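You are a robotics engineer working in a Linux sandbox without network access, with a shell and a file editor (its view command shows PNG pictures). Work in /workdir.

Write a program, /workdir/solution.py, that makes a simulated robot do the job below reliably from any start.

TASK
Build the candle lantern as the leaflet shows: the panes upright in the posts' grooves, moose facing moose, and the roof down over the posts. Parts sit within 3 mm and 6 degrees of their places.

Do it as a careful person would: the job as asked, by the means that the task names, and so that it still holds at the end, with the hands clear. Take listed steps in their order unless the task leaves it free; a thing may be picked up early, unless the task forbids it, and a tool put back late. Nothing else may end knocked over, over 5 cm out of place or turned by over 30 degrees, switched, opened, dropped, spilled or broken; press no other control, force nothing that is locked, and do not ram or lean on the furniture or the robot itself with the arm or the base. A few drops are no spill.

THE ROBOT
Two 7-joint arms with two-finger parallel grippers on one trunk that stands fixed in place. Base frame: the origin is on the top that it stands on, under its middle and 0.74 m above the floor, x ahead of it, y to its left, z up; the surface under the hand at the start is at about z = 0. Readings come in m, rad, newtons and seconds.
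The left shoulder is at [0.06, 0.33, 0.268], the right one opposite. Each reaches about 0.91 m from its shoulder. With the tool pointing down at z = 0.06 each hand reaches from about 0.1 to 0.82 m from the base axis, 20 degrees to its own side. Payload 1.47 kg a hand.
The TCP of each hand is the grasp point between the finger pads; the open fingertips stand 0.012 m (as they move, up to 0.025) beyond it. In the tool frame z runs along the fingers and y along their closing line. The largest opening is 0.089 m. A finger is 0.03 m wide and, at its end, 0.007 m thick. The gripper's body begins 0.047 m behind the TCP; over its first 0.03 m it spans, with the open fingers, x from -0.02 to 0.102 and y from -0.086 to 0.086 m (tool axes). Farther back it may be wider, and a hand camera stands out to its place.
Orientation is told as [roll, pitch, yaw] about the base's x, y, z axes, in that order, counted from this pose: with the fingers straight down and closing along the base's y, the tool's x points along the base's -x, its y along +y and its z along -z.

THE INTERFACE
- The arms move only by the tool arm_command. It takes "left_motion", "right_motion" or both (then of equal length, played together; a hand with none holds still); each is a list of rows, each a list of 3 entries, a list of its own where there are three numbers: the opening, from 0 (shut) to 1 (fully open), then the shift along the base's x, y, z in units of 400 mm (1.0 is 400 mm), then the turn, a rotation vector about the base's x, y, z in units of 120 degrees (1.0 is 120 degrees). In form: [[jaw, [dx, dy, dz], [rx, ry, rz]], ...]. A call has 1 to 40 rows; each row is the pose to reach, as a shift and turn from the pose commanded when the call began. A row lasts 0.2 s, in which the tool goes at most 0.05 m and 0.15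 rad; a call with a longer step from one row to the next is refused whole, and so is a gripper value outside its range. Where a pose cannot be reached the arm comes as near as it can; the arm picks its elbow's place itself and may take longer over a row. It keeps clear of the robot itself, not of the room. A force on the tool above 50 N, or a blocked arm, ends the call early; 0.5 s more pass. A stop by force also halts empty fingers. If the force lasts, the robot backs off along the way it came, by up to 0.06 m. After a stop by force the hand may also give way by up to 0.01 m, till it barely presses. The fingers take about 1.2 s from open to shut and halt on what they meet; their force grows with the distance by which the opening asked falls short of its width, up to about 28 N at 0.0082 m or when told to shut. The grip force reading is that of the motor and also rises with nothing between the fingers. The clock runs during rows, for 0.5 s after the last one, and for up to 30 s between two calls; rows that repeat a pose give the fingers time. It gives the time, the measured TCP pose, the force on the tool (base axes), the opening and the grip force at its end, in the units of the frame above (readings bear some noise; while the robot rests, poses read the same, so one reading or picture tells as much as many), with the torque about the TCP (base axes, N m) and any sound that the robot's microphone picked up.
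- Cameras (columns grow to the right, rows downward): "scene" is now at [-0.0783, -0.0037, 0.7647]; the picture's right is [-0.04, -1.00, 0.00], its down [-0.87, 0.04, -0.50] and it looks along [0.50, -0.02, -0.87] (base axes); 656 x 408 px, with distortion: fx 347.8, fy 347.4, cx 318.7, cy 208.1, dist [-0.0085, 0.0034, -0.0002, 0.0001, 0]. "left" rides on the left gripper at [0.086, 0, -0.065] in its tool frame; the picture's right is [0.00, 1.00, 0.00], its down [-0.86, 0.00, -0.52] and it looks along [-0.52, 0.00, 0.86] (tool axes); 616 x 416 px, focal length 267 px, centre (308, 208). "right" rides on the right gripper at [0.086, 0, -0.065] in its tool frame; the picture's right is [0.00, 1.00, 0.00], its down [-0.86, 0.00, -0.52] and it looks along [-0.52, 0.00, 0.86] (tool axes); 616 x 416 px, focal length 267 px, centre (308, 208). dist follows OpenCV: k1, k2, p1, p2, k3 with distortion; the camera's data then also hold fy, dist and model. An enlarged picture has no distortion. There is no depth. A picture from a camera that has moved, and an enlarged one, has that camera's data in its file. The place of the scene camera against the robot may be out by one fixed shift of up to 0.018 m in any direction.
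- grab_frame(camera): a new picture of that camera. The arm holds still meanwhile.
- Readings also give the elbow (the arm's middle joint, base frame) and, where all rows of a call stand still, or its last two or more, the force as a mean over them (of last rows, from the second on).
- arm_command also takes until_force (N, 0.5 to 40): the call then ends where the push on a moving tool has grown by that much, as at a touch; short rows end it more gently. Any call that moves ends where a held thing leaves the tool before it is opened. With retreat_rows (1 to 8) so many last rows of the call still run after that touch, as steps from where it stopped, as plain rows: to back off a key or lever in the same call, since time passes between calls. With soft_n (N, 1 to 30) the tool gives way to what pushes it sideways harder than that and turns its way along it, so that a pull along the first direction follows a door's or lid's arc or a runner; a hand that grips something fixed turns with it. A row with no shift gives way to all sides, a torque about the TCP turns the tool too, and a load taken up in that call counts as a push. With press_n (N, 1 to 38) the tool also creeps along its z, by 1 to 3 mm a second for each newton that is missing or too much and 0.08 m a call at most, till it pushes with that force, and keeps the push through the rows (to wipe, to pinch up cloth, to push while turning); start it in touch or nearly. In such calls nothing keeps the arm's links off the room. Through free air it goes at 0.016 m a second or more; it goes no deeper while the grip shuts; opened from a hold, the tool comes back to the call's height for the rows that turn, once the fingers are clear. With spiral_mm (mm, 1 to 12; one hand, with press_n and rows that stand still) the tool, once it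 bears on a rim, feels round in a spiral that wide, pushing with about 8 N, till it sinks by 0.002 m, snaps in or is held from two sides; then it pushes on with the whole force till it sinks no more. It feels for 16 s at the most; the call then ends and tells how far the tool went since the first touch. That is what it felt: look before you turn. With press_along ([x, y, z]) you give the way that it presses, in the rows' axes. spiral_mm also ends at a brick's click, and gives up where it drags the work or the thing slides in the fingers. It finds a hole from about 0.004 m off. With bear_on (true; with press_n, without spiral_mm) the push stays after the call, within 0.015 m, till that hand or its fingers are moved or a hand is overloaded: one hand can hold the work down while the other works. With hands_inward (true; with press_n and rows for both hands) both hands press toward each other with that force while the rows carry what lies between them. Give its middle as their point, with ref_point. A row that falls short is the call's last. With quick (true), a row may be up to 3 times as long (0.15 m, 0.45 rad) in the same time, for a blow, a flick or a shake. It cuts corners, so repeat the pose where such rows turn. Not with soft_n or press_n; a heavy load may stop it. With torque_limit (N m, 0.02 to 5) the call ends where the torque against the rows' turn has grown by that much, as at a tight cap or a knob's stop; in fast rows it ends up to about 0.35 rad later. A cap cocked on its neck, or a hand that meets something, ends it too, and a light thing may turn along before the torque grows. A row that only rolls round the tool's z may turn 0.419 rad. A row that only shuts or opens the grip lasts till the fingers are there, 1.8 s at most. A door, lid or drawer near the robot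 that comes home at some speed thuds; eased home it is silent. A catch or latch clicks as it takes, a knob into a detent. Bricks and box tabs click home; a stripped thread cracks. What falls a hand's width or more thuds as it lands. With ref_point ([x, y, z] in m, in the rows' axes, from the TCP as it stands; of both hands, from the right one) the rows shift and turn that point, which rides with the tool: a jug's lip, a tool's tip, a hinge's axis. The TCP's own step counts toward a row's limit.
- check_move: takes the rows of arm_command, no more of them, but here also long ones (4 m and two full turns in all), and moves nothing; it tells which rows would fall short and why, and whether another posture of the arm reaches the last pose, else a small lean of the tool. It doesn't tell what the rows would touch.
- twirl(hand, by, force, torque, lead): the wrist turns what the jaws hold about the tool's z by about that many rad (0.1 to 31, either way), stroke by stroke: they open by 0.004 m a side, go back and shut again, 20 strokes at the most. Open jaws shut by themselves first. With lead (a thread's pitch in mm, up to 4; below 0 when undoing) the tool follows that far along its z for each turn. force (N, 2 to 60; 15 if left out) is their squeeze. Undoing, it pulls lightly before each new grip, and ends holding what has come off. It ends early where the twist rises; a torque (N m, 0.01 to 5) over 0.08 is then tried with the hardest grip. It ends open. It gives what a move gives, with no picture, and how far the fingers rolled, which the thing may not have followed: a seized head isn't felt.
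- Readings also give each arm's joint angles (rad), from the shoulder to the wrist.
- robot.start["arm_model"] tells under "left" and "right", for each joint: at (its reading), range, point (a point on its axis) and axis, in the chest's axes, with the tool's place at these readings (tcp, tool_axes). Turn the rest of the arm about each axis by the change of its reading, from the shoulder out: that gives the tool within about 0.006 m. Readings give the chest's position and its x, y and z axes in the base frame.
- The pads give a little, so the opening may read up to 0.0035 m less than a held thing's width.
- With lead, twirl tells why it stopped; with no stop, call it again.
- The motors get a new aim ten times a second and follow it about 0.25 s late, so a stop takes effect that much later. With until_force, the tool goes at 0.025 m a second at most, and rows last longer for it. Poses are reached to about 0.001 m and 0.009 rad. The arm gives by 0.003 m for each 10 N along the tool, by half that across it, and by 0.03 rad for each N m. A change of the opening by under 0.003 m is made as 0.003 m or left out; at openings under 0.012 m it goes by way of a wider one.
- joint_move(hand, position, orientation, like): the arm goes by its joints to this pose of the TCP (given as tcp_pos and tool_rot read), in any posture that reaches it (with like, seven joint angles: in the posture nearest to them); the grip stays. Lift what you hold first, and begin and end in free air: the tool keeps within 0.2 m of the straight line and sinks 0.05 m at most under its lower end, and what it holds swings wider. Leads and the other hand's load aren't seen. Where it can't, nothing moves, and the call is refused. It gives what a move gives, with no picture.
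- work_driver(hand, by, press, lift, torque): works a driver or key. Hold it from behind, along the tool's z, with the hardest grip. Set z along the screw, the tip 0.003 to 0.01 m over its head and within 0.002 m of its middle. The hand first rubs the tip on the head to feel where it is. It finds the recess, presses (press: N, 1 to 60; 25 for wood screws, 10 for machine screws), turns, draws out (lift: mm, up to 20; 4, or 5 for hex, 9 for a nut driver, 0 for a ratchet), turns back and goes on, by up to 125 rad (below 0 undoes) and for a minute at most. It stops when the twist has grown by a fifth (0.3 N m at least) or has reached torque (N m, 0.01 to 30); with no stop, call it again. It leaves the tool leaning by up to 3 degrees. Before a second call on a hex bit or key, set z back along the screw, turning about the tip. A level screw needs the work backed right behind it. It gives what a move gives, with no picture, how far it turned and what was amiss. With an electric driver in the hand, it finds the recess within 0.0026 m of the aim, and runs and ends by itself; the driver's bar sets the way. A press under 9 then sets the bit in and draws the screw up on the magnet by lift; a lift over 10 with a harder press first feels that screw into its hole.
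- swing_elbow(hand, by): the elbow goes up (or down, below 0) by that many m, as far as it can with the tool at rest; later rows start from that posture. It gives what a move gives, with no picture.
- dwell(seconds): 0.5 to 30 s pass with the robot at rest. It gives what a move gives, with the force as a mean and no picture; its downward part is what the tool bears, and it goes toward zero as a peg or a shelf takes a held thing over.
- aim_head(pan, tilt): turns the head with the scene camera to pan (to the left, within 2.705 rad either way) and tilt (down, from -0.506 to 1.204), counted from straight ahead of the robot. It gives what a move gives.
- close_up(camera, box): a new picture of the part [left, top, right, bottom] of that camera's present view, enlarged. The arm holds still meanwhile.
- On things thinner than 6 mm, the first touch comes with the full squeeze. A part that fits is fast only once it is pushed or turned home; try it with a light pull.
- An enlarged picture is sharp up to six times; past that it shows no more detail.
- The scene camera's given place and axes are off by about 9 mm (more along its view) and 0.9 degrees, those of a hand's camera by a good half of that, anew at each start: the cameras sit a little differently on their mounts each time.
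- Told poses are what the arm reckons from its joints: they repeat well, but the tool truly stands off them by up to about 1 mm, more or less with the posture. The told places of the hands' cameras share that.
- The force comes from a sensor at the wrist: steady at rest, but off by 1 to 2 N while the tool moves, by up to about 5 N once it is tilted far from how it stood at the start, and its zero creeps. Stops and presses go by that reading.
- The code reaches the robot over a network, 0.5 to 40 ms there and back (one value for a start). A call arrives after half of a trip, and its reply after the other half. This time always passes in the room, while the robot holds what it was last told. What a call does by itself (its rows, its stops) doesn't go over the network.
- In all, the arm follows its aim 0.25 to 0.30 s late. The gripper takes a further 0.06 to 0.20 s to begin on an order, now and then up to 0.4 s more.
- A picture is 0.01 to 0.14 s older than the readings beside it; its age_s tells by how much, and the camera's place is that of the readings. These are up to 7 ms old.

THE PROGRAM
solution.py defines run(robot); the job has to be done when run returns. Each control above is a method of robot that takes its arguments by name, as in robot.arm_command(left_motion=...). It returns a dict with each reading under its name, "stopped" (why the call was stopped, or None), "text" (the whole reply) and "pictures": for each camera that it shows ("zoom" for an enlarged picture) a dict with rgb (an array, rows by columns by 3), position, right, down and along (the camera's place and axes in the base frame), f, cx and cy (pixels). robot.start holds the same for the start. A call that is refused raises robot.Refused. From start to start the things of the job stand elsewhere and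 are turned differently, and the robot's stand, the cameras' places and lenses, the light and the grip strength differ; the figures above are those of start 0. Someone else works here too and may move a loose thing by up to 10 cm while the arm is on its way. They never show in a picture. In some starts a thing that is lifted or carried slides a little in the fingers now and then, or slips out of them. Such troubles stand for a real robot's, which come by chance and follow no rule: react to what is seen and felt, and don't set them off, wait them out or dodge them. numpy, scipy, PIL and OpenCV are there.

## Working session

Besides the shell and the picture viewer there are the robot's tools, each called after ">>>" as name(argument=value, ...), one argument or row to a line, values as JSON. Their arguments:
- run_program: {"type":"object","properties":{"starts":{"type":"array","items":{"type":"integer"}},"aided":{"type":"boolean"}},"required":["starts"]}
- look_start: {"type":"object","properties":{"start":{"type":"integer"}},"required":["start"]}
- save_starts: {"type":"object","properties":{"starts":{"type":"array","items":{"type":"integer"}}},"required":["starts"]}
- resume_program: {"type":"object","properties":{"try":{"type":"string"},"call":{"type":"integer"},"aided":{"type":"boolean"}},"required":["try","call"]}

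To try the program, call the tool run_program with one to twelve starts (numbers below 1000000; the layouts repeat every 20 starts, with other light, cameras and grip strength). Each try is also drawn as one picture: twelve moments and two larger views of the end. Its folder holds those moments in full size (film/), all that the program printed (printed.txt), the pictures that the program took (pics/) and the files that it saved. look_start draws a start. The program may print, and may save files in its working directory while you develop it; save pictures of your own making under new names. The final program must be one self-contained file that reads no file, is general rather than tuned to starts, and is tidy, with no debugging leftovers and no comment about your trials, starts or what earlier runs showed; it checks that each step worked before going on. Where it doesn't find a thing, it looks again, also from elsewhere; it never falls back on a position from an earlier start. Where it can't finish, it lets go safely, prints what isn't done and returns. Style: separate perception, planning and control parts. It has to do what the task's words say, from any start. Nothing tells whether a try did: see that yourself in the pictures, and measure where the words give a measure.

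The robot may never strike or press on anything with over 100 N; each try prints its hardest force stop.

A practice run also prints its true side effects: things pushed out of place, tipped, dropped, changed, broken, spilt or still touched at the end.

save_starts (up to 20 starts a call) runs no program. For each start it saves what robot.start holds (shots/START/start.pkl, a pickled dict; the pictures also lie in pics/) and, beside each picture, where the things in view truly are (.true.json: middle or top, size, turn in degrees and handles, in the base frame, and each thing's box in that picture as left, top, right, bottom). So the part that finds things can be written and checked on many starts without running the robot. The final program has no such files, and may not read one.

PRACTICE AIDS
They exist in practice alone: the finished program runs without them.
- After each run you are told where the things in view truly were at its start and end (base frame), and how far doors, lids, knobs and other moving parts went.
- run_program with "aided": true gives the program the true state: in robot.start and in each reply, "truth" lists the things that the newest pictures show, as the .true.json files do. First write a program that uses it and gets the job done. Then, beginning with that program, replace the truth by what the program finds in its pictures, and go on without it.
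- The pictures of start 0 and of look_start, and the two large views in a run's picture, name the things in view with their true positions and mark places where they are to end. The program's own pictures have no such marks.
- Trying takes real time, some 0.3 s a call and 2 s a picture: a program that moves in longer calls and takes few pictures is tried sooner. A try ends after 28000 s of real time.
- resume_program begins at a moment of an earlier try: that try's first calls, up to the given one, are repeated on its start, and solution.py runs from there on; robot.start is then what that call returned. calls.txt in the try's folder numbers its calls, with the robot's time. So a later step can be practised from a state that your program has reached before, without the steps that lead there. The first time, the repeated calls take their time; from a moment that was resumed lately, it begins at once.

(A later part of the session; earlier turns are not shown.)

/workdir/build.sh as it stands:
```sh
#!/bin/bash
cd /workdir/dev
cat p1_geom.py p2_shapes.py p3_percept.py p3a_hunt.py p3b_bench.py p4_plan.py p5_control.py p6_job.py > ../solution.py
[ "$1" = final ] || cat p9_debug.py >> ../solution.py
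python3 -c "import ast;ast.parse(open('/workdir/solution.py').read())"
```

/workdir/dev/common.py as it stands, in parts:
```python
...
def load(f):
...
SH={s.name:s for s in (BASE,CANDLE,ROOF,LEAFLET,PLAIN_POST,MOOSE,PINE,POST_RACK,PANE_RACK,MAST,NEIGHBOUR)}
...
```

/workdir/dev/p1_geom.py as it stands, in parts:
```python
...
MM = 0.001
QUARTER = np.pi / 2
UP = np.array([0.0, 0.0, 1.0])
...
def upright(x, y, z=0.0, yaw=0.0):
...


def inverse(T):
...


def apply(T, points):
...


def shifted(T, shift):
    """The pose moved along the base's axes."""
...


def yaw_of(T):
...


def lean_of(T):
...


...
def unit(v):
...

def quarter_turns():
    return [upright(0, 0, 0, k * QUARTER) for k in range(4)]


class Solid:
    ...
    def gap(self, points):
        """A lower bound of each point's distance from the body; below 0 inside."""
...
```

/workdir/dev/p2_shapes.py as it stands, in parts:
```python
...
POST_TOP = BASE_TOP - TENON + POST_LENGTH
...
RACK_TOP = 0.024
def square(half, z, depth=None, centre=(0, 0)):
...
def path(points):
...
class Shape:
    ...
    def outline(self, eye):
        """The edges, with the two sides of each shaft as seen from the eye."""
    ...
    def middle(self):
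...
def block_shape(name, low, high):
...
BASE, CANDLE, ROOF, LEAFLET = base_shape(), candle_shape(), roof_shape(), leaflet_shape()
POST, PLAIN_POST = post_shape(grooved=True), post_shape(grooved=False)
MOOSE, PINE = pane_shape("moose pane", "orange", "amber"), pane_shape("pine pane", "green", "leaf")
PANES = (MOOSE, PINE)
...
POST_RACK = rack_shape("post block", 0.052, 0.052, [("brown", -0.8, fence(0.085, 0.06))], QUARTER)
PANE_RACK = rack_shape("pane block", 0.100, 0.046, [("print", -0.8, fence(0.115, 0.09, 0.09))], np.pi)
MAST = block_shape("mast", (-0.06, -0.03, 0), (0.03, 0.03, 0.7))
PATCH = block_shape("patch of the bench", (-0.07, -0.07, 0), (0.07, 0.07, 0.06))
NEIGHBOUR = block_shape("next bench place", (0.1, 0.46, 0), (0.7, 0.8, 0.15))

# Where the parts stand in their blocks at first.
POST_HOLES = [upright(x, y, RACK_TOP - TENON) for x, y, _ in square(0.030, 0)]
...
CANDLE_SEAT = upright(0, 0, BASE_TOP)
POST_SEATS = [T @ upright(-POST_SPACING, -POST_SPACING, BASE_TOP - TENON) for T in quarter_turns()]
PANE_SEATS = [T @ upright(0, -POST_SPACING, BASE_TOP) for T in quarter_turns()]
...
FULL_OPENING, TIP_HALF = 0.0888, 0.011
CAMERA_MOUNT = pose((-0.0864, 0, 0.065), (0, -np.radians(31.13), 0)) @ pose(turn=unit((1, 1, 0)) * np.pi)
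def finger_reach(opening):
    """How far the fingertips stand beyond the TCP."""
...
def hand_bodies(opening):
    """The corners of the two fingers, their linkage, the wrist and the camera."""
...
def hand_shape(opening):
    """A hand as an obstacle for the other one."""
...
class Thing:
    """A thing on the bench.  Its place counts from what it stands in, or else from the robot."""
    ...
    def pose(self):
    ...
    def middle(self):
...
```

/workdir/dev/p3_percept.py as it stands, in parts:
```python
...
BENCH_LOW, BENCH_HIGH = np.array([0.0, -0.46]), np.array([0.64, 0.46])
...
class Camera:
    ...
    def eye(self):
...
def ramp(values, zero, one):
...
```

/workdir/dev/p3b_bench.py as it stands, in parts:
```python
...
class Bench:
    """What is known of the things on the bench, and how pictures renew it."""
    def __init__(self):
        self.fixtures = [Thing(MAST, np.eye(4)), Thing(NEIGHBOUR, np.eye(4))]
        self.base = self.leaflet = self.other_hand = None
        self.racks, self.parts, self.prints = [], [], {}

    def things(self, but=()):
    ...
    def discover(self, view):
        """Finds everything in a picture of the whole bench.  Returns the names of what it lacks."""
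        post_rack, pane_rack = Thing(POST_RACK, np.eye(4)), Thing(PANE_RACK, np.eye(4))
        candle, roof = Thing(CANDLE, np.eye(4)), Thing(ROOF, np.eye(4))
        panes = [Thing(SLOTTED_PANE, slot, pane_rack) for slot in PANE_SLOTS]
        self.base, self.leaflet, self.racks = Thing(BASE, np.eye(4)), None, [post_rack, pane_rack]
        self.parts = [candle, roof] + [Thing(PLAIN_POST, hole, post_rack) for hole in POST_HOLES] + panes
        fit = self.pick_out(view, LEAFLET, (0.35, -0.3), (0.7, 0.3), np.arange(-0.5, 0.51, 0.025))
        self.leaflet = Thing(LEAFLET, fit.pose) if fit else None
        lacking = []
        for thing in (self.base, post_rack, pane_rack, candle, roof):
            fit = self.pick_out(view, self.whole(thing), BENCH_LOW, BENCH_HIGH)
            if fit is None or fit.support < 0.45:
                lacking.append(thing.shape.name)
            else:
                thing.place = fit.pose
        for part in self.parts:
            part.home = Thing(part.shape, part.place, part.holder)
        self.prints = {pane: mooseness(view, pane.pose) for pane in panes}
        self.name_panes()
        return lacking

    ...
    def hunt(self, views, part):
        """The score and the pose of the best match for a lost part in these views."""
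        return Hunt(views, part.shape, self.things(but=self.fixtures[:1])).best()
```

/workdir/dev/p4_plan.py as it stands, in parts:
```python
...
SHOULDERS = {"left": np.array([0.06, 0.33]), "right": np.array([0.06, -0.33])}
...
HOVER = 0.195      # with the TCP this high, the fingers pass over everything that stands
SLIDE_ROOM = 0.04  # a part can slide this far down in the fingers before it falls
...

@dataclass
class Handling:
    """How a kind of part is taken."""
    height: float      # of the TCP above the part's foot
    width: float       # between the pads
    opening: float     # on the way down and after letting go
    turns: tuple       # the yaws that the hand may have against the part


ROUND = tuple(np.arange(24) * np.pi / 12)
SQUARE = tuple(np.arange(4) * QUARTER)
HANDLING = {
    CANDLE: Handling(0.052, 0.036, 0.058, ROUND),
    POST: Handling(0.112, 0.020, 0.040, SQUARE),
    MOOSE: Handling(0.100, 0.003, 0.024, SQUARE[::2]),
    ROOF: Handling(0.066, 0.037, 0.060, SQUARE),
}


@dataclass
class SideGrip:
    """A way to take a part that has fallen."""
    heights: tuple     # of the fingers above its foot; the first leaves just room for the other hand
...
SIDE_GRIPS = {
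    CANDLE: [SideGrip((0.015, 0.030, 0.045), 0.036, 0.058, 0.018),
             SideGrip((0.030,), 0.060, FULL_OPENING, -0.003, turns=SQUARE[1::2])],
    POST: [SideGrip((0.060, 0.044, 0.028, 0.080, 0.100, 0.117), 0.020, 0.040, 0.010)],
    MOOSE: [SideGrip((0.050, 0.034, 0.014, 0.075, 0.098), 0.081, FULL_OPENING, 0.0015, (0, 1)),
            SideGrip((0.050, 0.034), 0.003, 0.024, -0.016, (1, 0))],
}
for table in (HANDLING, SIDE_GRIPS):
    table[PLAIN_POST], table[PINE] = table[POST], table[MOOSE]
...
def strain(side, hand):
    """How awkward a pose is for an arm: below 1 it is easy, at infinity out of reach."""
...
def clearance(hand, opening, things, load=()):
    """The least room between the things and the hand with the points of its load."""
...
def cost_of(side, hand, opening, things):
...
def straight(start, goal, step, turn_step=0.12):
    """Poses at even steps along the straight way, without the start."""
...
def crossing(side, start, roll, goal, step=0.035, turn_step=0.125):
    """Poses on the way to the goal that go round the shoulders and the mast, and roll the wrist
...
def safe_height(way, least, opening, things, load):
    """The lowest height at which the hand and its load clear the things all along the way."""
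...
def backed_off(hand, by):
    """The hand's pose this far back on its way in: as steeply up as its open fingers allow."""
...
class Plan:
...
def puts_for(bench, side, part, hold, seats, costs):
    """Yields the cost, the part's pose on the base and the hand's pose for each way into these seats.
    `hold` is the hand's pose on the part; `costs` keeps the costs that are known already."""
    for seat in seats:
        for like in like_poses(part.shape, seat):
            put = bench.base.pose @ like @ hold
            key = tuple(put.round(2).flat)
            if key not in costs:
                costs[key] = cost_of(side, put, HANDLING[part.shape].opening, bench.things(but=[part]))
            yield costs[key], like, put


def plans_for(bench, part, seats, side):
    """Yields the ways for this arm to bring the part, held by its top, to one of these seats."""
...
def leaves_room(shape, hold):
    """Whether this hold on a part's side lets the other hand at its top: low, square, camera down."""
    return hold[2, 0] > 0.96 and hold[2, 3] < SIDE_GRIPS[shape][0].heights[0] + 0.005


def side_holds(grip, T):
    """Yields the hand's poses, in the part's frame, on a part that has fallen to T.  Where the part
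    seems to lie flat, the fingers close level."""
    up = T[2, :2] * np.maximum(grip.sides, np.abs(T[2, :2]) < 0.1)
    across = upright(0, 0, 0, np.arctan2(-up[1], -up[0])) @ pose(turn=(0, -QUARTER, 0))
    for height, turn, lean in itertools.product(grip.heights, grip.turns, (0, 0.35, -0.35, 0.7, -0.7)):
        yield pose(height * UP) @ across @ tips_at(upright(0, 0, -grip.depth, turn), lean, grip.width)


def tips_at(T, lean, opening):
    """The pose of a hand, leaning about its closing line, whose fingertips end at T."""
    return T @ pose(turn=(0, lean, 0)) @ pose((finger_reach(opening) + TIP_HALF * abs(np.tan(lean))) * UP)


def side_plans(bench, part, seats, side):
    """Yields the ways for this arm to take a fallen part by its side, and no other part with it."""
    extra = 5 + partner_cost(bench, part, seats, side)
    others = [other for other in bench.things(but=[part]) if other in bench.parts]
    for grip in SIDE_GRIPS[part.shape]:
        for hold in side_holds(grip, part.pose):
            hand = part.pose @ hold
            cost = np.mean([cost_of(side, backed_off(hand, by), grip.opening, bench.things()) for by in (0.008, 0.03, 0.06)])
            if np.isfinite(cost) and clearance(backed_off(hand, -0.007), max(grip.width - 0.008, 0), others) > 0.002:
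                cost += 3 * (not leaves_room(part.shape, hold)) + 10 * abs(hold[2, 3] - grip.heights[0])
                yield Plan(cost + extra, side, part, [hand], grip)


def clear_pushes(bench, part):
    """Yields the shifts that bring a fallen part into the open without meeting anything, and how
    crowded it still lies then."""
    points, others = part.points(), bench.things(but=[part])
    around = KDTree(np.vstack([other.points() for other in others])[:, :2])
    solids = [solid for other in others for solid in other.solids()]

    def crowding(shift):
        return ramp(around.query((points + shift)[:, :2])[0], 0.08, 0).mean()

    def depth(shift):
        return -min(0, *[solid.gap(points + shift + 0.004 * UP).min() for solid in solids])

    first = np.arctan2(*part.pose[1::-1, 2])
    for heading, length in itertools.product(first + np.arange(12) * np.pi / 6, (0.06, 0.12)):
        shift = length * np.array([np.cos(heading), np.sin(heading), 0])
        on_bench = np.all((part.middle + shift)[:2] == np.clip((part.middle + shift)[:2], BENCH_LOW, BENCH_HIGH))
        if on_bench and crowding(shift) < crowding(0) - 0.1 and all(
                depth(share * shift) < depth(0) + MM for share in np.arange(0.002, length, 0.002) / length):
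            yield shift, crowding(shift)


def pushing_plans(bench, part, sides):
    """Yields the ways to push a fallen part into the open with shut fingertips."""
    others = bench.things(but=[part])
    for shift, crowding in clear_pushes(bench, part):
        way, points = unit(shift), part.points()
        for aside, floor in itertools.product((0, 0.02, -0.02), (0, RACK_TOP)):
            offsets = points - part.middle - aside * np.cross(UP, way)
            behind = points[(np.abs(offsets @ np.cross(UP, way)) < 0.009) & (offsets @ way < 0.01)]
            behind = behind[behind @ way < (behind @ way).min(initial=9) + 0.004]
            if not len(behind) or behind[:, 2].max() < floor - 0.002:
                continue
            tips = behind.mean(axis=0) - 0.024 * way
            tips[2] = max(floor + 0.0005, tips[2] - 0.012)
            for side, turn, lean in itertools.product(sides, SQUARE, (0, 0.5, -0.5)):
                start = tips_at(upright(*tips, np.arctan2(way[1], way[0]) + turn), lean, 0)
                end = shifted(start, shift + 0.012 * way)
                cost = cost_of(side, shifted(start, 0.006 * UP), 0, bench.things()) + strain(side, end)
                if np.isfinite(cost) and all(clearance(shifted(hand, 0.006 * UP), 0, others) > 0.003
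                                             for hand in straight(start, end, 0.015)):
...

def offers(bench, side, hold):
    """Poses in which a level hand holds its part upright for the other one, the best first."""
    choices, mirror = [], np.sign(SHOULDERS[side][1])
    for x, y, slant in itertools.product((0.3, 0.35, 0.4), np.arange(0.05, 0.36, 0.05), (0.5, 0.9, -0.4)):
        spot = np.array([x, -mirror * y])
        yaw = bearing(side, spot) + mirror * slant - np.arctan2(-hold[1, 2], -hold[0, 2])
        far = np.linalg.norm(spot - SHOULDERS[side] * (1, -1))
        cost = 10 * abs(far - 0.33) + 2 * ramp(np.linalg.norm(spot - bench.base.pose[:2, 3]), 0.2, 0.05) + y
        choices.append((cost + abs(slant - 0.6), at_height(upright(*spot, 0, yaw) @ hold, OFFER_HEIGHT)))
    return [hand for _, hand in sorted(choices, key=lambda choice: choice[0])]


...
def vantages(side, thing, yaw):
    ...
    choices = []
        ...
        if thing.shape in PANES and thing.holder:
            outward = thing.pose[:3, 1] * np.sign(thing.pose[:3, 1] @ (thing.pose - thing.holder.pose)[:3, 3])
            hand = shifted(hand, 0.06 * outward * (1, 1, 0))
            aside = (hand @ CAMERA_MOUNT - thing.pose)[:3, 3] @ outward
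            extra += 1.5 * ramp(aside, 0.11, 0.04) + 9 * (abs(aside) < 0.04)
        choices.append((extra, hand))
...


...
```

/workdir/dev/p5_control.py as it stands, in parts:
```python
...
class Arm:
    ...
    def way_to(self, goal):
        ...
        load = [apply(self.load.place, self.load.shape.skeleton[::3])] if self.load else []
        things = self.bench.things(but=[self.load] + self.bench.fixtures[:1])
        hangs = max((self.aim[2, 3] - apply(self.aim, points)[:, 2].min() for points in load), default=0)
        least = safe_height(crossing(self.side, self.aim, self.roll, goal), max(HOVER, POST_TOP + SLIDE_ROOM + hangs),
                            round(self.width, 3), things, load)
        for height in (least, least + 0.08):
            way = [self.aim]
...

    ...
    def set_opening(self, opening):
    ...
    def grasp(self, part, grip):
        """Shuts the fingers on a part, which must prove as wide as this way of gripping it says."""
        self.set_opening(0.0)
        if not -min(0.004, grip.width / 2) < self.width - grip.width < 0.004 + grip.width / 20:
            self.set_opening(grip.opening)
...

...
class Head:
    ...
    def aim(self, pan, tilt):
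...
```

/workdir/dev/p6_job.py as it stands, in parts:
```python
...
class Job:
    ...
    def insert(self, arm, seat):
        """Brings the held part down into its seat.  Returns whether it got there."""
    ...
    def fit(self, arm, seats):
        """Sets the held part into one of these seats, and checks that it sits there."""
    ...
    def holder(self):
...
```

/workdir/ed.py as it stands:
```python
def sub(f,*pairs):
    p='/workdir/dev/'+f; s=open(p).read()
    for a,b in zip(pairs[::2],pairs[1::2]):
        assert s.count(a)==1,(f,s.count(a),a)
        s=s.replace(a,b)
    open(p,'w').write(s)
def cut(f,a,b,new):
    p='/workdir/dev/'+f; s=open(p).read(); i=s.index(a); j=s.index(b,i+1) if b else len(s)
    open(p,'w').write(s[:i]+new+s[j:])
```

View /workdir/runs/021_start80/film.png

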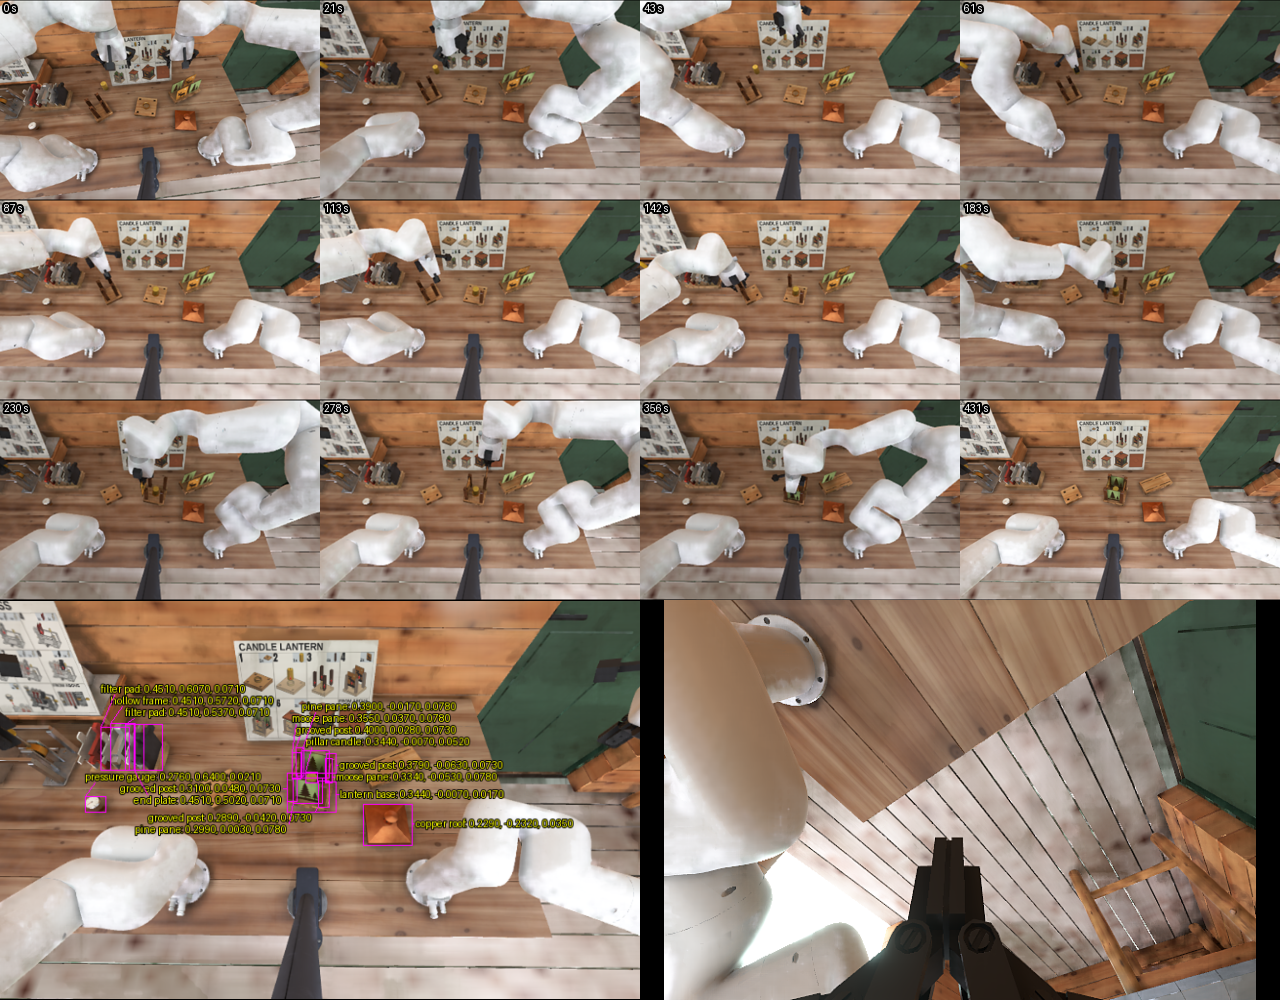

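```bash
cd /workdir && cat dev/common.py && python3 - <<'E'
import sys; sys.path.insert(0,'/workdir')
from ed import *
sub('p2_shapes.py', '''NEIGHBOUR = block_shape("next bench place", (0.1, 0.46, 0), (0.7, 0.8, 0.15))
''','''NEIGHBOUR = block_shape("next bench place", (0.1, 0.46, 0), (0.7, 0.8, 0.15))
WALL = block_shape("wall", (0.175, -0.7, 0), (0.3, 0.7, 0.7))    # counted from the leaflet's front foot
''')
sub('p3b_bench.py','''        self.fixtures = [Thing(MAST, np.eye(4)), Thing(NEIGHBOUR, np.eye(4))]
''','''        self.mast, self.wall = Thing(MAST, np.eye(4)), Thing(WALL, upright(BENCH_HIGH[0] - 0.16, 0))
        self.fixtures = [self.mast, self.wall, Thing(NEIGHBOUR, np.eye(4))]
''','''        self.leaflet = Thing(LEAFLET, fit.pose) if fit else None
''','''        if fit:
            self.leaflet, self.wall.place = Thing(LEAFLET, fit.pose), upright(fit.pose[0, 3], 0)
''','self.things(but=self.fixtures[:1])','self.things(but=[self.mast])')
sub('p4_plan.py','''costs[key] = cost_of(side, put, HANDLING[part.shape].opening, bench.things(but=[part]))''','''costs[key] = cost_of(side, put, HANDLING[part.shape].opening, bench.things(but=[part, bench.other_hand]))''')
sub('p5_control.py','''        things = self.bench.things(but=[self.load] + self.bench.fixtures[:1])
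        hangs = max((self.aim[2, 3] - apply(self.aim, points)[:, 2].min() for points in load), default=0)
        least = safe_height(crossing(self.side, self.aim, self.roll, goal), max(HOVER, POST_TOP + SLIDE_ROOM + hangs),
                            round(self.width, 3), things, load)
''','''        things = self.bench.things(but=[self.load, self.bench.mast, self.bench.wall])
        across, opening = crossing(self.side, self.aim, self.roll, goal), round(self.width, 3)
        if (clearance(goal, opening if self.load else self.opening, things) < 0
                or any(clearance(hand, opening, [self.bench.wall], load) < 0 for hand in across)):
            return None
        hangs = max((self.aim[2, 3] - apply(self.aim, points)[:, 2].min() for points in load), default=0)
        least = safe_height(across, max(HOVER, POST_TOP + SLIDE_ROOM + hangs), opening, things, load)
''','''        """Shuts the fingers on a part, which must prove as wide as this way of gripping it says."""
        self.set_opening(0.0)
''','''        """Shuts the fingers on a part, which must prove as wide as this way of gripping it says.  Round
        a wide one they close only as far as full force needs, lest they miss it and grow into the bench."""
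        self.set_opening(grip.width - 0.012 if grip.width > 0.05 else 0.0)
''')
E
cat > dev/t17.py <<'E'
exec(open('dev/common.py').read())
import os
cases=[]
for f in sorted(glob.glob('runs/02[23]*/drop*.pkl')):
    D=pickle.load(open(f,'rb')); t=D['truth']
    if not t or (t['tilt']<5 and D['name']!='candle') or not os.path.exists(f[:-4]+'.T'): continue
    cases.append(dict(tag=f[5:-4],name=D['name'],known=D['known'],pose=pickle.load(open(f[:-4]+'.T','rb'))))
for d in sorted(glob.glob('runs/0*')):
    fs=sorted(glob.glob(d+'/hunt*.pkl'))
    Ds=[pickle.load(open(f,'rb')) for f in fs]
    for k,(f,D) in enumerate(zip(fs,Ds)):
        if len(D['views'])>1 and D['score']>.4 and (k+1==len(fs) or len(Ds[k+1]['views'])<=len(D['views'])):
            cases.append(dict(tag=f[5:-4],name=D['name'],known=D['known'],pose=D['pose']))
pickle.dump(cases,open('dev/cases.pkl','wb')); print(len(cases))
E
cat > dev/t18.py <<'E'
exec(open('dev/common.py').read())
from multiprocessing import Pool
def setup(c):
    shape=SH[c['name']]; things=[Thing(SH[n],T) for n,T in c['known'] if n in SH and n not in ('mast','wall','next bench place')]
    b=Bench(); b.base=[x for x in things if x.shape is BASE][0]; b.leaflet=[x for x in things if x.shape is LEAFLET][0]
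    b.wall.place=upright(b.leaflet.pose[0,3],0)
    b.racks=[x for x in things if x.shape in (POST_RACK,PANE_RACK)]
    p=Thing(shape,c['pose']); p.fallen=True
    b.parts=[x for x in things if x not in b.racks and x is not b.base and x is not b.leaflet and lean_of(x.pose)<.1]+[p]
    seats=PANE_SEATS if shape in PANES else POST_SEATS if shape is PLAIN_POST else [CANDLE_SEAT]
    return b,p,seats
def one(c):
    b,p,seats=setup(c); shape=p.shape; t0=time.time()
    def best():
        ps=[q for s in SHOULDERS for q in list(plans_for(b,p,seats,s))+list(side_plans(b,p,seats,s)) if np.isfinite(q.cost)]
        return min([99]+[q.cost for q in ps]),len(ps)
    a,n=best(); dt=time.time()-t0
    b.parts=[x for x in b.parts if x.shape is not shape or x is p or np.linalg.norm((x.pose-b.base.pose)[:2,3])<.08]; cc,m=best() if a>50 else (a,n)
    t0=time.time(); ps=sorted(pushing_plans(b,p,list(SHOULDERS)),key=lambda q:q.cost) if cc>50 else []
    return '%s %s %s lean %.0f | %.1f n%d t%.1f alone %.1f n%d | pushes %d t%.1f %s'%(c['tag'],shape.name,(p.middle*1e3).round(),np.degrees(lean_of(p.pose)),a,n,dt,cc,m,len(ps),time.time()-t0,[(q.side,round(q.cost,1),(q.hands[1]-q.hands[0])[:2,3].round(2),round(lean_of(q.hands[0]),1)) for q in ps[:1]]),a,cc,m
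if __name__=='__main__':
    R=Pool(2).map(one,pickle.load(open('dev/cases.pkl','rb')),1)
    for r in R:
        if r[1]>50 or r[3]<4: print(r[0])
    print(len(R),np.sort([r[2] for r in R]).round())
E
./build.sh && python3 dev/t17.py && time python3 dev/t18.py
```

```text
import glob,pickle,json,re,time,sys
for _f in ('p1_geom','p2_shapes','p3_percept','p3a_hunt','p3b_bench','p4_plan','p5_control'): exec(open(f'/workdir/dev/{_f}.py').read())
from PIL import Image
np.set_printoptions(suppress=True,precision=3,linewidth=200)
def overlay(view,items,blockers=(),text=''):
    im=view.rgb.astype(np.uint8).copy()
    for shape,T in items:
        P,N=visible_edges(view.camera,shape,T,blockers,2000)
        if not len(P): continue
        uv=view.camera.pixels(apply(T,P)); off,found=view.nearest_edges(uv,N,1.5)
        for (u,v),f in zip(np.rint(uv).astype(int),found): im[v:v+1,u:u+1]=(0,255,255) if f else (0,0,255)
    cv2.putText(im,text,(4,14),0,.45,(255,255,255),1)
    return im
def sheet(ims,out,cols=3):
    ims=[np.pad(i[:416,:656],((0,416-min(416,i.shape[0])),(0,0),(0,0)))[:,:616] if i.shape[1]>=616 else i for i in ims]
    while len(ims)%cols: ims.append(ims[0]*0)
    Image.fromarray(np.vstack([np.hstack(ims[i:i+cols]) for i in range(0,len(ims),cols)])).save(out)
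def truth_of(S):
    return json.load(open(f'/workdir/shots/{S%20}/pics/000_scene.true.json'))['things']
def load(f):
    D=pickle.load(open(f,'rb')); v=View(D['rgb'],Camera(*D['cam']),D['hand'],D['opening']); return D,v
SH={s.name:s for s in (BASE,CANDLE,ROOF,LEAFLET,PLAIN_POST,MOOSE,PINE,POST_RACK,PANE_RACK,MAST,NEIGHBOUR)}
def vw(d): return View(d['rgb'],Camera(*d['cam']),d.get('hand'),d.get('opening',0))
def wire(view,items,text=''):
    im=view.rgb.astype(np.uint8).copy()
    for shape,T,col in items:
        for a,b in view.camera.pixels(apply(T,shape.outline(apply(inverse(T),view.camera.eye)))): cv2.line(im,tuple(np.rint(a).astype(int)),tuple(np.rint(b).astype(int)),col,1)
        cv2.circle(im,tuple(np.rint(view.camera.pixels(T[:3,3])).astype(int)),4,col,-1)
    cv2.putText(im,text,(4,14),0,.45,(255,255,255),1); return im
77
023_start20/drop4 moose pane [ 452. -317.   70.] lean 38 | 15.4 n1 t0.4 alone 15.4 n1 | pushes 0 t0.0 []
023_start20/drop6 pine pane [ 511. -230.    3.] lean 90 | 99.0 n0 t0.5 alone 99.0 n0 | pushes 67 t1.1 [('right', np.float64(6.8), array([ 0.05, -0.12]), np.float64(0.0))]
023_start23/drop0 post [346. 230.  32.] lean 93 | 99.0 n0 t0.9 alone 10.0 n60 | pushes 0 t0.0 []
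023_start23/drop1 post [317. 278.  29.] lean 104 | 99.0 n0 t0.7 alone 8.1 n50 | pushes 0 t0.0 []
023_start23/drop5 moose pane [ 414. -219.   24.] lean 88 | 99.0 n0 t0.5 alone 99.0 n0 | pushes 0 t1.9 []
023_start24/drop4 moose pane [ 447. -295.   26.] lean 92 | 12.2 n1 t0.5 alone 12.2 n1 | pushes 0 t0.0 []
023_start26/drop0 post [356. 283.  39.] lean 94 | 99.0 n0 t0.8 alone 6.9 n71 | pushes 0 t0.0 []
023_start26/drop5 moose pane [ 414. -195.   59.] lean 49 | 12.5 n2 t0.5 alone 12.5 n2 | pushes 0 t0.0 []
023_start28/drop5 moose pane [ 400. -227.   26.] lean 89 | 99.0 n0 t0.7 alone 99.0 n0 | pushes 6 t0.7 [('right', np.float64(11.8), array([-0.01, -0.13]), np.float64(0.5))]
023_start29/drop4 moose pane [ 341. -285.   71.] lean 39 | 99.0 n0 t0.4 alone 99.0 n0 | pushes 35 t8.3 [('right', np.float64(6.1), array([-0.03, -0.13]), np.float64(0.0))]
023_start29/drop5 moose pane [ 367. -190.   71.] lean 37 | 99.0 n0 t0.4 alone 99.0 n0 | pushes 0 t2.0 []
024_start0/hunt069 candle [576. 270.  19.] lean 88 | 10.0 n3 t0.9 alone 10.0 n3 | pushes 0 t0.0 []
024_start1/hunt063 candle [502. 212.  20.] lean 93 | 99.0 n0 t1.0 alone 99.0 n0 | pushes 0 t0.7 []
025_start1/hunt069 candle [502. 211.  20.] lean 89 | 99.0 n0 t1.0 alone 99.0 n0 | pushes 0 t0.5 []
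025_start3/hunt133 candle [219. 406.  18.] lean 91 | 10.0 n2 t0.9 alone 10.0 n2 | pushes 0 t0.0 []
025_start5/hunt365 post [456. 160.  21.] lean 96 | 99.0 n0 t0.9 alone 99.0 n0 | pushes 2 t1.0 [('right', np.float64(12.1), array([0.09, 0.1 ]), np.float64(0.5))]
025_start5/hunt422 post [460. 164.  11.] lean 90 | 99.0 n0 t0.9 alone 99.0 n0 | pushes 0 t0.5 []
025_start6/hunt200 post [358. 428.  12.] lean 89 | 18.6 n2 t0.6 alone 18.6 n2 | pushes 0 t0.0 []
77 [ 1.  1.  5.  7.  7.  7.  7.  7.  7.  8.  8.  8.  8.  8.  8.  8.  8.  8.  9.  9.  9.  9.  9.  9.  9. 10. 10. 10. 10. 10. 10. 10. 10. 10. 10. 10. 10. 10. 10. 10. 10. 11. 11. 11. 11. 11. 11. 11. 11.
 11. 12. 12. 12. 12. 12. 12. 12. 12. 12. 12. 13. 13. 13. 14. 14. 15. 16. 19. 99. 99. 99. 99. 99. 99. 99. 99. 99.]
real	0m43.695s
user	1m25.335s
sys	0m0.105s
```

```bash
cd /workdir && cat > dev/t19.py <<'E'
exec(open('dev/t18.py').read().split("if __name__")[0])
def top(b,p,extra=[],tag=''):
    S=1500; c=p.middle[:2]; im=np.full((416,416,3),255,np.uint8)
    def px(P): P=np.asarray(P); return np.stack([208-(P[...,1]-c[1])*S*.8,208-(P[...,0]-c[0])*S*.8],-1).round().astype(int)
    for t in b.things():
        col=(255,0,0) if t is p else (0,0,0) if t.shape.middle[2]>.02 else (150,150,150)
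        for a,d in px(apply(t.pose,t.shape.outline(np.array([1.,0,0])))): cv2.line(im,tuple(a),tuple(d),col,1)
    for T,o in extra:
        for a,d in px(apply(T,hand_shape(o).edges)): cv2.line(im,tuple(a),tuple(d),(0,0,255),1)
    cv2.putText(im,tag,(4,14),0,.45,(0,120,0),1); return im
if __name__=='__main__':
    C={c['tag']:c for c in pickle.load(open('dev/cases.pkl','rb'))}
    ims=[top(*setup(C[t])[:2],tag=t) for t in ['023_start20/drop6','023_start23/drop5','023_start28/drop5','023_start29/drop4','023_start29/drop5','025_start1/hunt069','025_start5/hunt422','025_start6/hunt200']]
    Image.fromarray(np.vstack([np.hstack(ims[:4]),np.hstack(ims[4:])])).save('m1.png')
E
python3 dev/t19.py
```

```text
(no output)
```

View /workdir/m1.png

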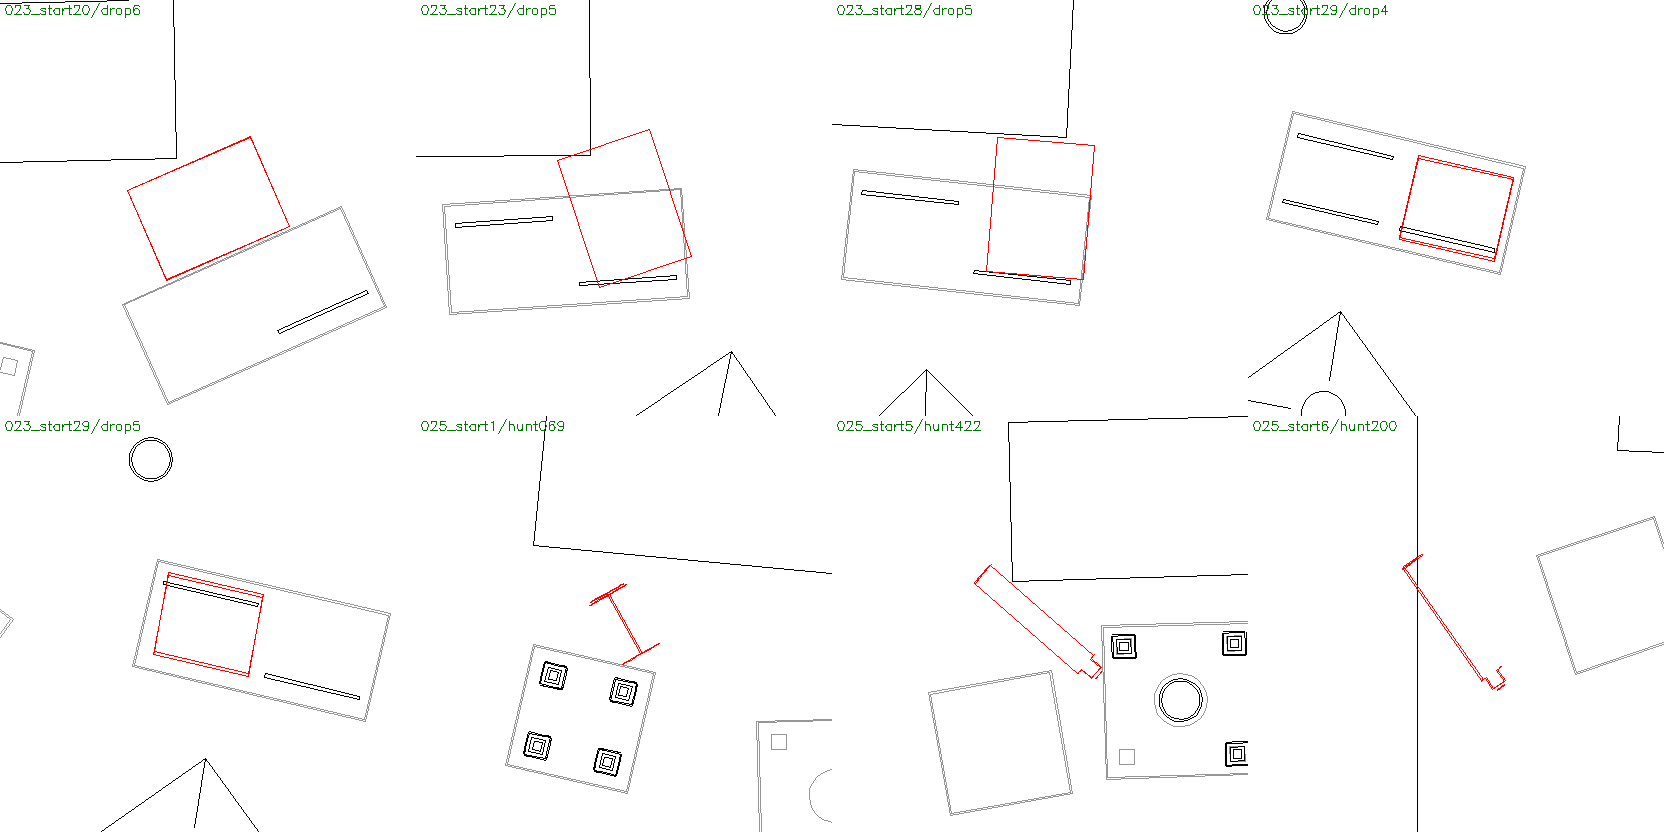

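```bash
cd /workdir && cat > dev/t20.py <<'E'
exec(open('dev/t19.py').read().rsplit("if __name__",1)[0])
C={c['tag']:c for c in pickle.load(open('dev/cases.pkl','rb'))}
for tag in sys.argv[1:]:
    b,p,seats=setup(C[tag]); print(tag, p.pose[:3,:3].round(2).tolist()); out=[]
    for grip in SIDE_GRIPS[p.shape]:
        for hold in side_holds(grip,p.pose):
            hand=p.pose@hold; st=[strain(s,hand) for s in SHOULDERS]
            rooms={t.shape.name+('*' if t is p else ''):min(clearance(backed_off(hand,by),grip.opening,[t]) for by in (.008,.03,.06)) for t in b.things()[::-1]}
            rooms['floor']=apply(backed_off(hand,.008),np.vstack(hand_bodies(grip.opening)))[:,2].min()
            k=sorted(rooms,key=rooms.get)[:2]
            out.append((-rooms[k[0]],'w%.3f h%.3f yaw%.0f lean%.2f strain %s'%(grip.width,hold[2,3],np.degrees(yaw_of(hand)),lean_of(hand),np.round(st,1)),[(n,round(float(rooms[n])*1e3,1)) for n in k]))
    for o in sorted(out,key=lambda o:o[0])[:6]: print('  ',*o[1:])
E
python3 dev/t20.py 025_start5/hunt422 025_start1/hunt069 023_start29/drop4 023_start29/drop5 023_start23/drop5 023_start28/drop5 023_start20/drop6
```

```text
025_start5/hunt422 [[-0.04, -0.75, 0.66], [0.04, 0.66, 0.75], [-1.0, 0.06, -0.0]]
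   w0.020 h0.080 yaw-131 lean0.00 strain [0.1 1.1] [('leaflet', -2.0), ('post*', 9.5)]
   w0.020 h0.060 yaw-131 lean0.00 strain [0.1 0.9] [('post', -3.2), ('leaflet', 2.5)]
   w0.020 h0.038 yaw-131 lean0.35 strain [1.5 2.6] [('post block', -5.4), ('leaflet', -5.2)]
   w0.020 h0.107 yaw-131 lean0.35 strain [1.5 2.2] [('leaflet', -5.6), ('post', 4.0)]
   w0.020 h0.054 yaw-131 lean0.35 strain [1.5 2.7] [('leaflet', -6.4), ('post block', -0.6)]
   w0.020 h0.070 yaw-131 lean0.35 strain [1.5 2.8] [('leaflet', -7.7), ('post*', 9.5)]
025_start1/hunt069 [[0.49, 0.0, 0.87], [-0.87, 0.04, 0.49], [-0.04, -1.0, 0.02]]
   w0.060 h0.030 yaw119 lean0.02 strain [0.1 1.6] [('leaflet', 13.7), ('post block', 14.3)]
   w0.060 h0.030 yaw-60 lean0.35 strain [1.7 2.7] [('leaflet', 9.1), ('candle*', 14.4)]
   w0.036 h0.045 yaw29 lean0.02 strain [0.4 3.5] [('post block', 7.3), ('candle*', 11.0)]
   w0.060 h0.030 yaw119 lean0.35 strain [1.4 3.1] [('post', 6.3), ('post block', 13.0)]
   w0.036 h0.035 yaw-151 lean0.37 strain [1.5 2.5] [('post block', 2.2), ('candle*', 11.0)]
   w0.036 h0.035 yaw29 lean0.37 strain [1.7 4.3] [('post block', 2.2), ('candle*', 11.0)]
023_start29/drop4 [[0.22, -0.76, -0.61], [0.98, 0.17, 0.14], [-0.01, -0.62, 0.78]]
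   w0.081 h0.114 yaw167 lean0.20 strain [2.2 0.8] [('pine pane', 5.5), ('moose pane*', 8.7)]
   w0.081 h0.114 yaw-13 lean0.20 strain [6.  2.4] [('pine pane', 5.5), ('moose pane*', 8.7)]
   w0.081 h0.050 yaw167 lean0.90 strain [inf inf] [('moose pane*', 4.6), ('moose pane', 22.5)]
   w0.081 h0.050 yaw-13 lean0.90 strain [inf inf] [('moose pane*', 4.6), ('moose pane', 22.5)]
   w0.081 h0.034 yaw167 lean0.90 strain [inf inf] [('moose pane*', 4.6), ('floor', 14.8)]
   w0.081 h0.034 yaw-13 lean0.90 strain [inf inf] [('moose pane*', 4.6), ('pane block', 27.2)]
023_start29/drop5 [[0.23, -0.77, 0.59], [0.97, 0.2, -0.11], [-0.03, 0.6, 0.8]]
   w0.003 h0.072 yaw-138 lean1.00 strain [inf inf] [('moose pane*', 10.5), ('pine pane', 13.8)]
   w0.081 h0.114 yaw-11 lean0.23 strain [1.9 1.9] [('moose pane*', 7.2), ('pine pane', 36.7)]
   w0.081 h0.114 yaw169 lean0.23 strain [1.6 0.9] [('moose pane*', 7.2), ('pine pane', 36.7)]
   w0.081 h0.105 yaw169 lean0.58 strain [2.7 2.3] [('moose pane*', 4.2), ('pine pane', 27.9)]
   w0.081 h0.105 yaw-11 lean0.58 strain [3.5 3.3] [('moose pane*', 4.2), ('pine pane', 27.2)]
   w0.081 h0.082 yaw-11 lean0.58 strain [3.9 3.2] [('moose pane*', 4.0), ('pine pane', 7.9)]
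023_start23/drop5 [[-0.32, -0.03, 0.95], [0.95, 0.01, 0.32], [-0.02, 1.0, 0.03]]
   w0.081 h0.082 yaw18 lean0.32 strain [2.7 inf] [('leaflet', 3.3), ('moose pane*', 6.2)]
   w0.081 h0.091 yaw-162 lean0.38 strain [2.6 1.5] [('leaflet', -1.0), ('pine pane', 3.4)]
   w0.081 h0.057 yaw18 lean0.32 strain [2.6 inf] [('pine pane', -1.1), ('moose pane*', 7.1)]
   w0.081 h0.034 yaw-162 lean0.03 strain [1.2 0.1] [('pine pane', -1.9), ('moose pane*', 7.3)]
   w0.081 h0.021 yaw-162 lean0.32 strain [2.5 1.3] [('leaflet', -2.1), ('pine pane', -1.5)]
   w0.081 h0.050 yaw-162 lean0.03 strain [1.2 0.1] [('leaflet', -2.1), ('pine pane', -1.5)]
023_start28/drop5 [[0.08, -0.02, 1.0], [1.0, 0.04, -0.08], [-0.04, 1.0, 0.02]]
   w0.081 h0.091 yaw176 lean0.37 strain [2.5 1.5] [('moose pane*', 6.4), ('leaflet', 6.7)]
   w0.081 h0.082 yaw-4 lean0.33 strain [2.9 3.3] [('moose pane*', 5.6), ('pine pane', 10.4)]
   w0.081 h0.021 yaw176 lean0.33 strain [2.6 1.3] [('pine pane', 4.9), ('moose pane*', 6.4)]
   w0.081 h0.057 yaw-4 lean0.33 strain [2.8 3.2] [('pine pane', 1.9), ('moose pane*', 6.4)]
   w0.081 h0.050 yaw176 lean0.02 strain [1.2 0.1] [('pine pane', 0.8), ('leaflet', 5.8)]
   w0.081 h0.034 yaw176 lean0.02 strain [1.1 0.1] [('pine pane', -0.1), ('moose pane*', 6.5)]
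023_start20/drop6 [[-0.92, 0.02, 0.4], [-0.4, 0.01, -0.92], [-0.02, -1.0, -0.0]]
   w0.081 h-0.002 yaw-66 lean0.70 strain [inf 2.9] [('pane block', -8.5), ('floor', -5.3)]
   w0.081 h-0.002 yaw114 lean0.70 strain [3.1 2.9] [('pane block', -8.5), ('pine pane*', 6.6)]
   w0.081 h0.007 yaw-66 lean0.35 strain [inf 1.5] [('pane block', -8.5), ('pine pane*', 7.1)]
   w0.081 h0.007 yaw114 lean0.35 strain [2.2 1.5] [('pane block', -8.5), ('pine pane*', 7.1)]
   w0.081 h0.018 yaw-66 lean0.70 strain [inf 2.9] [('pane block', -8.6), ('floor', -5.3)]
   w0.081 h0.018 yaw114 lean0.70 strain [3.2 2.9] [('pane block', -8.6), ('pine pane*', 6.6)]
```

```bash
cd /workdir && cp -r dev dev_bak_025 && python3 - <<'E'
import sys; sys.path.insert(0,'/workdir')
from ed import *
cut('p4_plan.py','@dataclass\nclass SideGrip','for table in (HANDLING','''@dataclass
class SideGrip:
    """A way to take a part that has fallen."""
    height: float      # of the fingers above its foot that leaves just room for the other hand
    span: tuple        # the least and the greatest height that will do
    width: float
    opening: float
    depth: float       # how far the shut fingertips go beyond the part's axis
    sides: tuple = (1, 1)         # whether the hand may come along the part's x and along its y
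    turns: tuple = SQUARE[::2]    # of the hand, from closing across the part's length
    rolls: tuple = (0,)           # of the hand round the part's length


SIDE_GRIPS = {
    CANDLE: [SideGrip(0.015, (0.01, 0.05), 0.036, 0.058, 0.018),
             SideGrip(0.015, (0.01, 0.05), 0.036, 0.054, 0.008, rolls=(0.3, -0.3)),
             SideGrip(0.030, (0.03, 0.03), 0.060, FULL_OPENING, -0.003, turns=SQUARE[1::2])],
    POST: [SideGrip(0.060, (0.025, 0.121), 0.020, 0.040, 0.010)],
    MOOSE: [SideGrip(0.050, (0.01, 0.101), 0.081, FULL_OPENING, 0.0015, (0, 1)),
            SideGrip(0.050, (0.03, 0.05), 0.003, 0.024, -0.016, (1, 0))],
}
''')
sub('p4_plan.py','SIDE_GRIPS[shape][0].heights[0] + 0.005','SIDE_GRIPS[shape][0].height + 0.005',
'''    for height, turn, lean in itertools.product(grip.heights, grip.turns, (0, 0.35, -0.35, 0.7, -0.7)):
        yield pose(height * UP) @ across @ tips_at(upright(0, 0, -grip.depth, turn), lean, grip.width)


def tips_at(T, lean, opening):
    """The pose of a hand, leaning about its closing line, whose fingertips end at T."""
    return T @ pose(turn=(0, lean, 0)) @ pose((finger_reach(opening) + TIP_HALF * abs(np.tan(lean))) * UP)
''','''    heights = [height for height in grip.height + 0.01 * outward(7) if grip.span[0] <= height <= grip.span[1]]
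    for height, roll, turn, lean in itertools.product(heights, grip.rolls, grip.turns, 0.18 * outward(4)):
        tips = upright(0, 0, height, roll) @ across @ upright(0, 0, -grip.depth, turn) @ pose(turn=(0, lean, 0))
        yield tips @ pose((finger_reach(grip.width) + TIP_HALF * abs(np.tan(lean))) * UP)
''','abs(hold[2, 3] - grip.heights[0])','abs(hold[2, 3] - grip.height)')
sub('p1_geom.py','''def quarter_turns():''','''def outward(most):
    """The whole numbers 0, -1, 1, -2, 2 and so on."""
    return np.array(sorted(range(-most, most + 1), key=abs))


def quarter_turns():''')
sub('p4_plan.py','''            outward = thing.pose[:3, 1] * np.sign(thing.pose[:3, 1] @ (thing.pose - thing.holder.pose)[:3, 3])
            hand = shifted(hand, 0.06 * outward * (1, 1, 0))
            aside = (hand @ CAMERA_MOUNT - thing.pose)[:3, 3] @ outward
''','''            outside = thing.pose[:3, 1] * np.sign(thing.pose[:3, 1] @ (thing.pose - thing.holder.pose)[:3, 3])
            hand = shifted(hand, 0.06 * outside * (1, 1, 0))
            aside = (hand @ CAMERA_MOUNT - thing.pose)[:3, 3] @ outside
''')
cut('p4_plan.py','def clear_pushes','def offers','''def clear_pushes(bench, part):
    """Yields the pushes that bring a fallen part more into the open without meeting anything: how
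    crowded it still lies then, the point that is pushed, and its shift.  Pushed off its middle, a
    part also swings."""
    points, others = part.points(), bench.things(but=[part])
    around = KDTree(np.vstack([other.points() for other in others])[:, :2])
    solids = [solid for other in others for solid in other.solids()]

    def crowding(shifts):
        return ramp(around.query((points + shifts)[:, :2])[0], 0.08, 0).mean()

    def depth(shifts):
        return -min(0, *[solid.gap(points + shifts + 0.004 * UP).min() for solid in solids])

    lines = ((0, 0.12), (0, 0.06), (0, 0.03), (0.02, 0.05), (-0.02, 0.05), (0.045, 0.04), (-0.045, 0.04))
    for heading, (aside, length) in itertools.product(np.arctan2(*part.pose[1::-1, 2]) + ROUND[::2], lines):
        along, across, _ = apply(inverse(upright(*part.middle, heading)), points).T
        way, in_line = upright(0, 0, 0, heading)[:3, 0], np.abs(across - aside) < 0.009
        rear = in_line & (along < along[in_line].min(initial=0.01) + 0.004)
        shifts = length * np.outer((aside * across + 0.035 ** 2) / (aside ** 2 + 0.035 ** 2), way)
        end = (part.middle + length * way)[:2]
        if (rear.any() and (BENCH_LOW < end).all() and (end < BENCH_HIGH).all() and crowding(shifts) < crowding(0) - 0.04
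                and all(depth(share * shifts) < depth(0) + 2 * MM for share in np.arange(0.002, length, 0.002) / length)):
            yield crowding(shifts), points[rear].mean(axis=0), length * way


def pushing_plans(bench, part, sides):
    """Yields the ways to make the best of those pushes with shut fingertips."""
    others, fingertips = bench.things(but=[part]), square(TIP_HALF, -finger_reach(0), 0.008)
    for crowding, point, shift in sorted(clear_pushes(bench, part), key=lambda push: push[0])[:16]:
        way = unit(shift)
        heights = {max(floor + 0.0005, point[2] - 0.012) for floor in (0, RACK_TOP) if floor < point[2] + 0.005}
        for height, turn, lean, roll in itertools.product(heights, SQUARE, 0.45 * outward(1), 0.35 * outward(1)):
            hand = upright(0, 0, 0, np.arctan2(way[1], way[0]) + turn) @ pose(turn=(roll, lean, 0))
            corners = apply(hand, fingertips)
            start = shifted(hand, np.r_[(point - 0.024 * way - corners.mean(axis=0))[:2], height - corners[:, 2].min()])
            end = shifted(start, shift + 0.012 * way)
            costs = {side: cost_of(side, shifted(start, 0.006 * UP), 0, bench.things()) + strain(side, end) for side in sides}
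            if np.isfinite(min(costs.values())) and all(clearance(shifted(T, 0.006 * UP), 0, others) > 0.003
                                                        for T in straight(start, end, 0.015)):
                yield from (Plan(cost + 12 * crowding, side, part, [start, end]) for side, cost in costs.items())


''')
sub('p4_plan.py','ROUND = tuple(np.arange(24) * np.pi / 12)\nSQUARE = tuple(np.arange(4) * QUARTER)','ROUND = np.arange(24) * np.pi / 12\nSQUARE = tuple(np.arange(4) * QUARTER)')
E
sed -i 's/ps=sorted(pushing_plans(b,p,list(SHOULDERS)),key=lambda q:q.cost)/ps=sorted([q for q in pushing_plans(b,p,list(SHOULDERS)) if q.cost<99],key=lambda q:q.cost)/; s/round(q.cost,1)/round(float(q.cost),1)/; s/round(lean_of(q.hands\[0\]),1)/round(float(lean_of(q.hands[0])),1)/' dev/t18.py; ./build.sh && time python3 dev/t18.py
```

```text
023_start20/drop6 pine pane [ 511. -230.    3.] lean 90 | 99.0 n0 t1.4 alone 99.0 n0 | pushes 139 t2.7 [('right', 8.0, array([ 0.05, -0.12]), 0.0)]
023_start23/drop0 post [346. 230.  32.] lean 93 | 99.0 n0 t1.9 alone 10.0 n182 | pushes 0 t0.0 []
023_start23/drop1 post [317. 278.  29.] lean 104 | 12.4 n2 t1.7 alone 12.4 n2 | pushes 0 t0.0 []
023_start23/drop5 moose pane [ 414. -219.   24.] lean 88 | 99.0 n0 t1.5 alone 99.0 n0 | pushes 0 t4.1 []
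023_start26/drop0 post [356. 283.  39.] lean 94 | 99.0 n0 t1.7 alone 6.9 n225 | pushes 0 t0.0 []
023_start28/drop5 moose pane [ 400. -227.   26.] lean 89 | 13.1 n2 t2.1 alone 13.1 n2 | pushes 0 t0.0 []
024_start1/hunt063 candle [502. 212.  20.] lean 93 | 99.0 n0 t2.7 alone 99.0 n0 | pushes 6 t2.9 [('left', 15.0, array([-0.03, -0.07]), 0.6)]
025_start1/hunt069 candle [502. 211.  20.] lean 89 | 99.0 n0 t3.0 alone 99.0 n0 | pushes 0 t1.0 []
025_start5/hunt365 post [456. 160.  21.] lean 96 | 11.4 n2 t2.0 alone 11.4 n2 | pushes 0 t0.0 []
025_start5/hunt422 post [460. 164.  11.] lean 90 | 99.0 n0 t2.1 alone 99.0 n0 | pushes 0 t1.7 []
025_start6/hunt200 post [358. 428.  12.] lean 89 | 18.5 n3 t1.3 alone 18.5 n3 | pushes 0 t0.0 []
77 [ 1.  1.  5.  7.  7.  7.  7.  7.  7.  7.  7.  7.  7.  8.  8.  8.  8.  8.  8.  8.  8.  8.  8.  8.  8.  8.  8.  9.  9.  9.  9.  9.  9.  9.  9.  9. 10. 10. 10. 10. 10. 10. 10. 10. 10. 10. 10. 11. 11.
 11. 11. 11. 11. 11. 12. 12. 12. 12. 12. 12. 12. 12. 12. 12. 12. 12. 13. 13. 13. 13. 14. 19. 99. 99. 99. 99. 99.]
real	1m33.824s
user	3m3.663s
sys	0m0.157s
```

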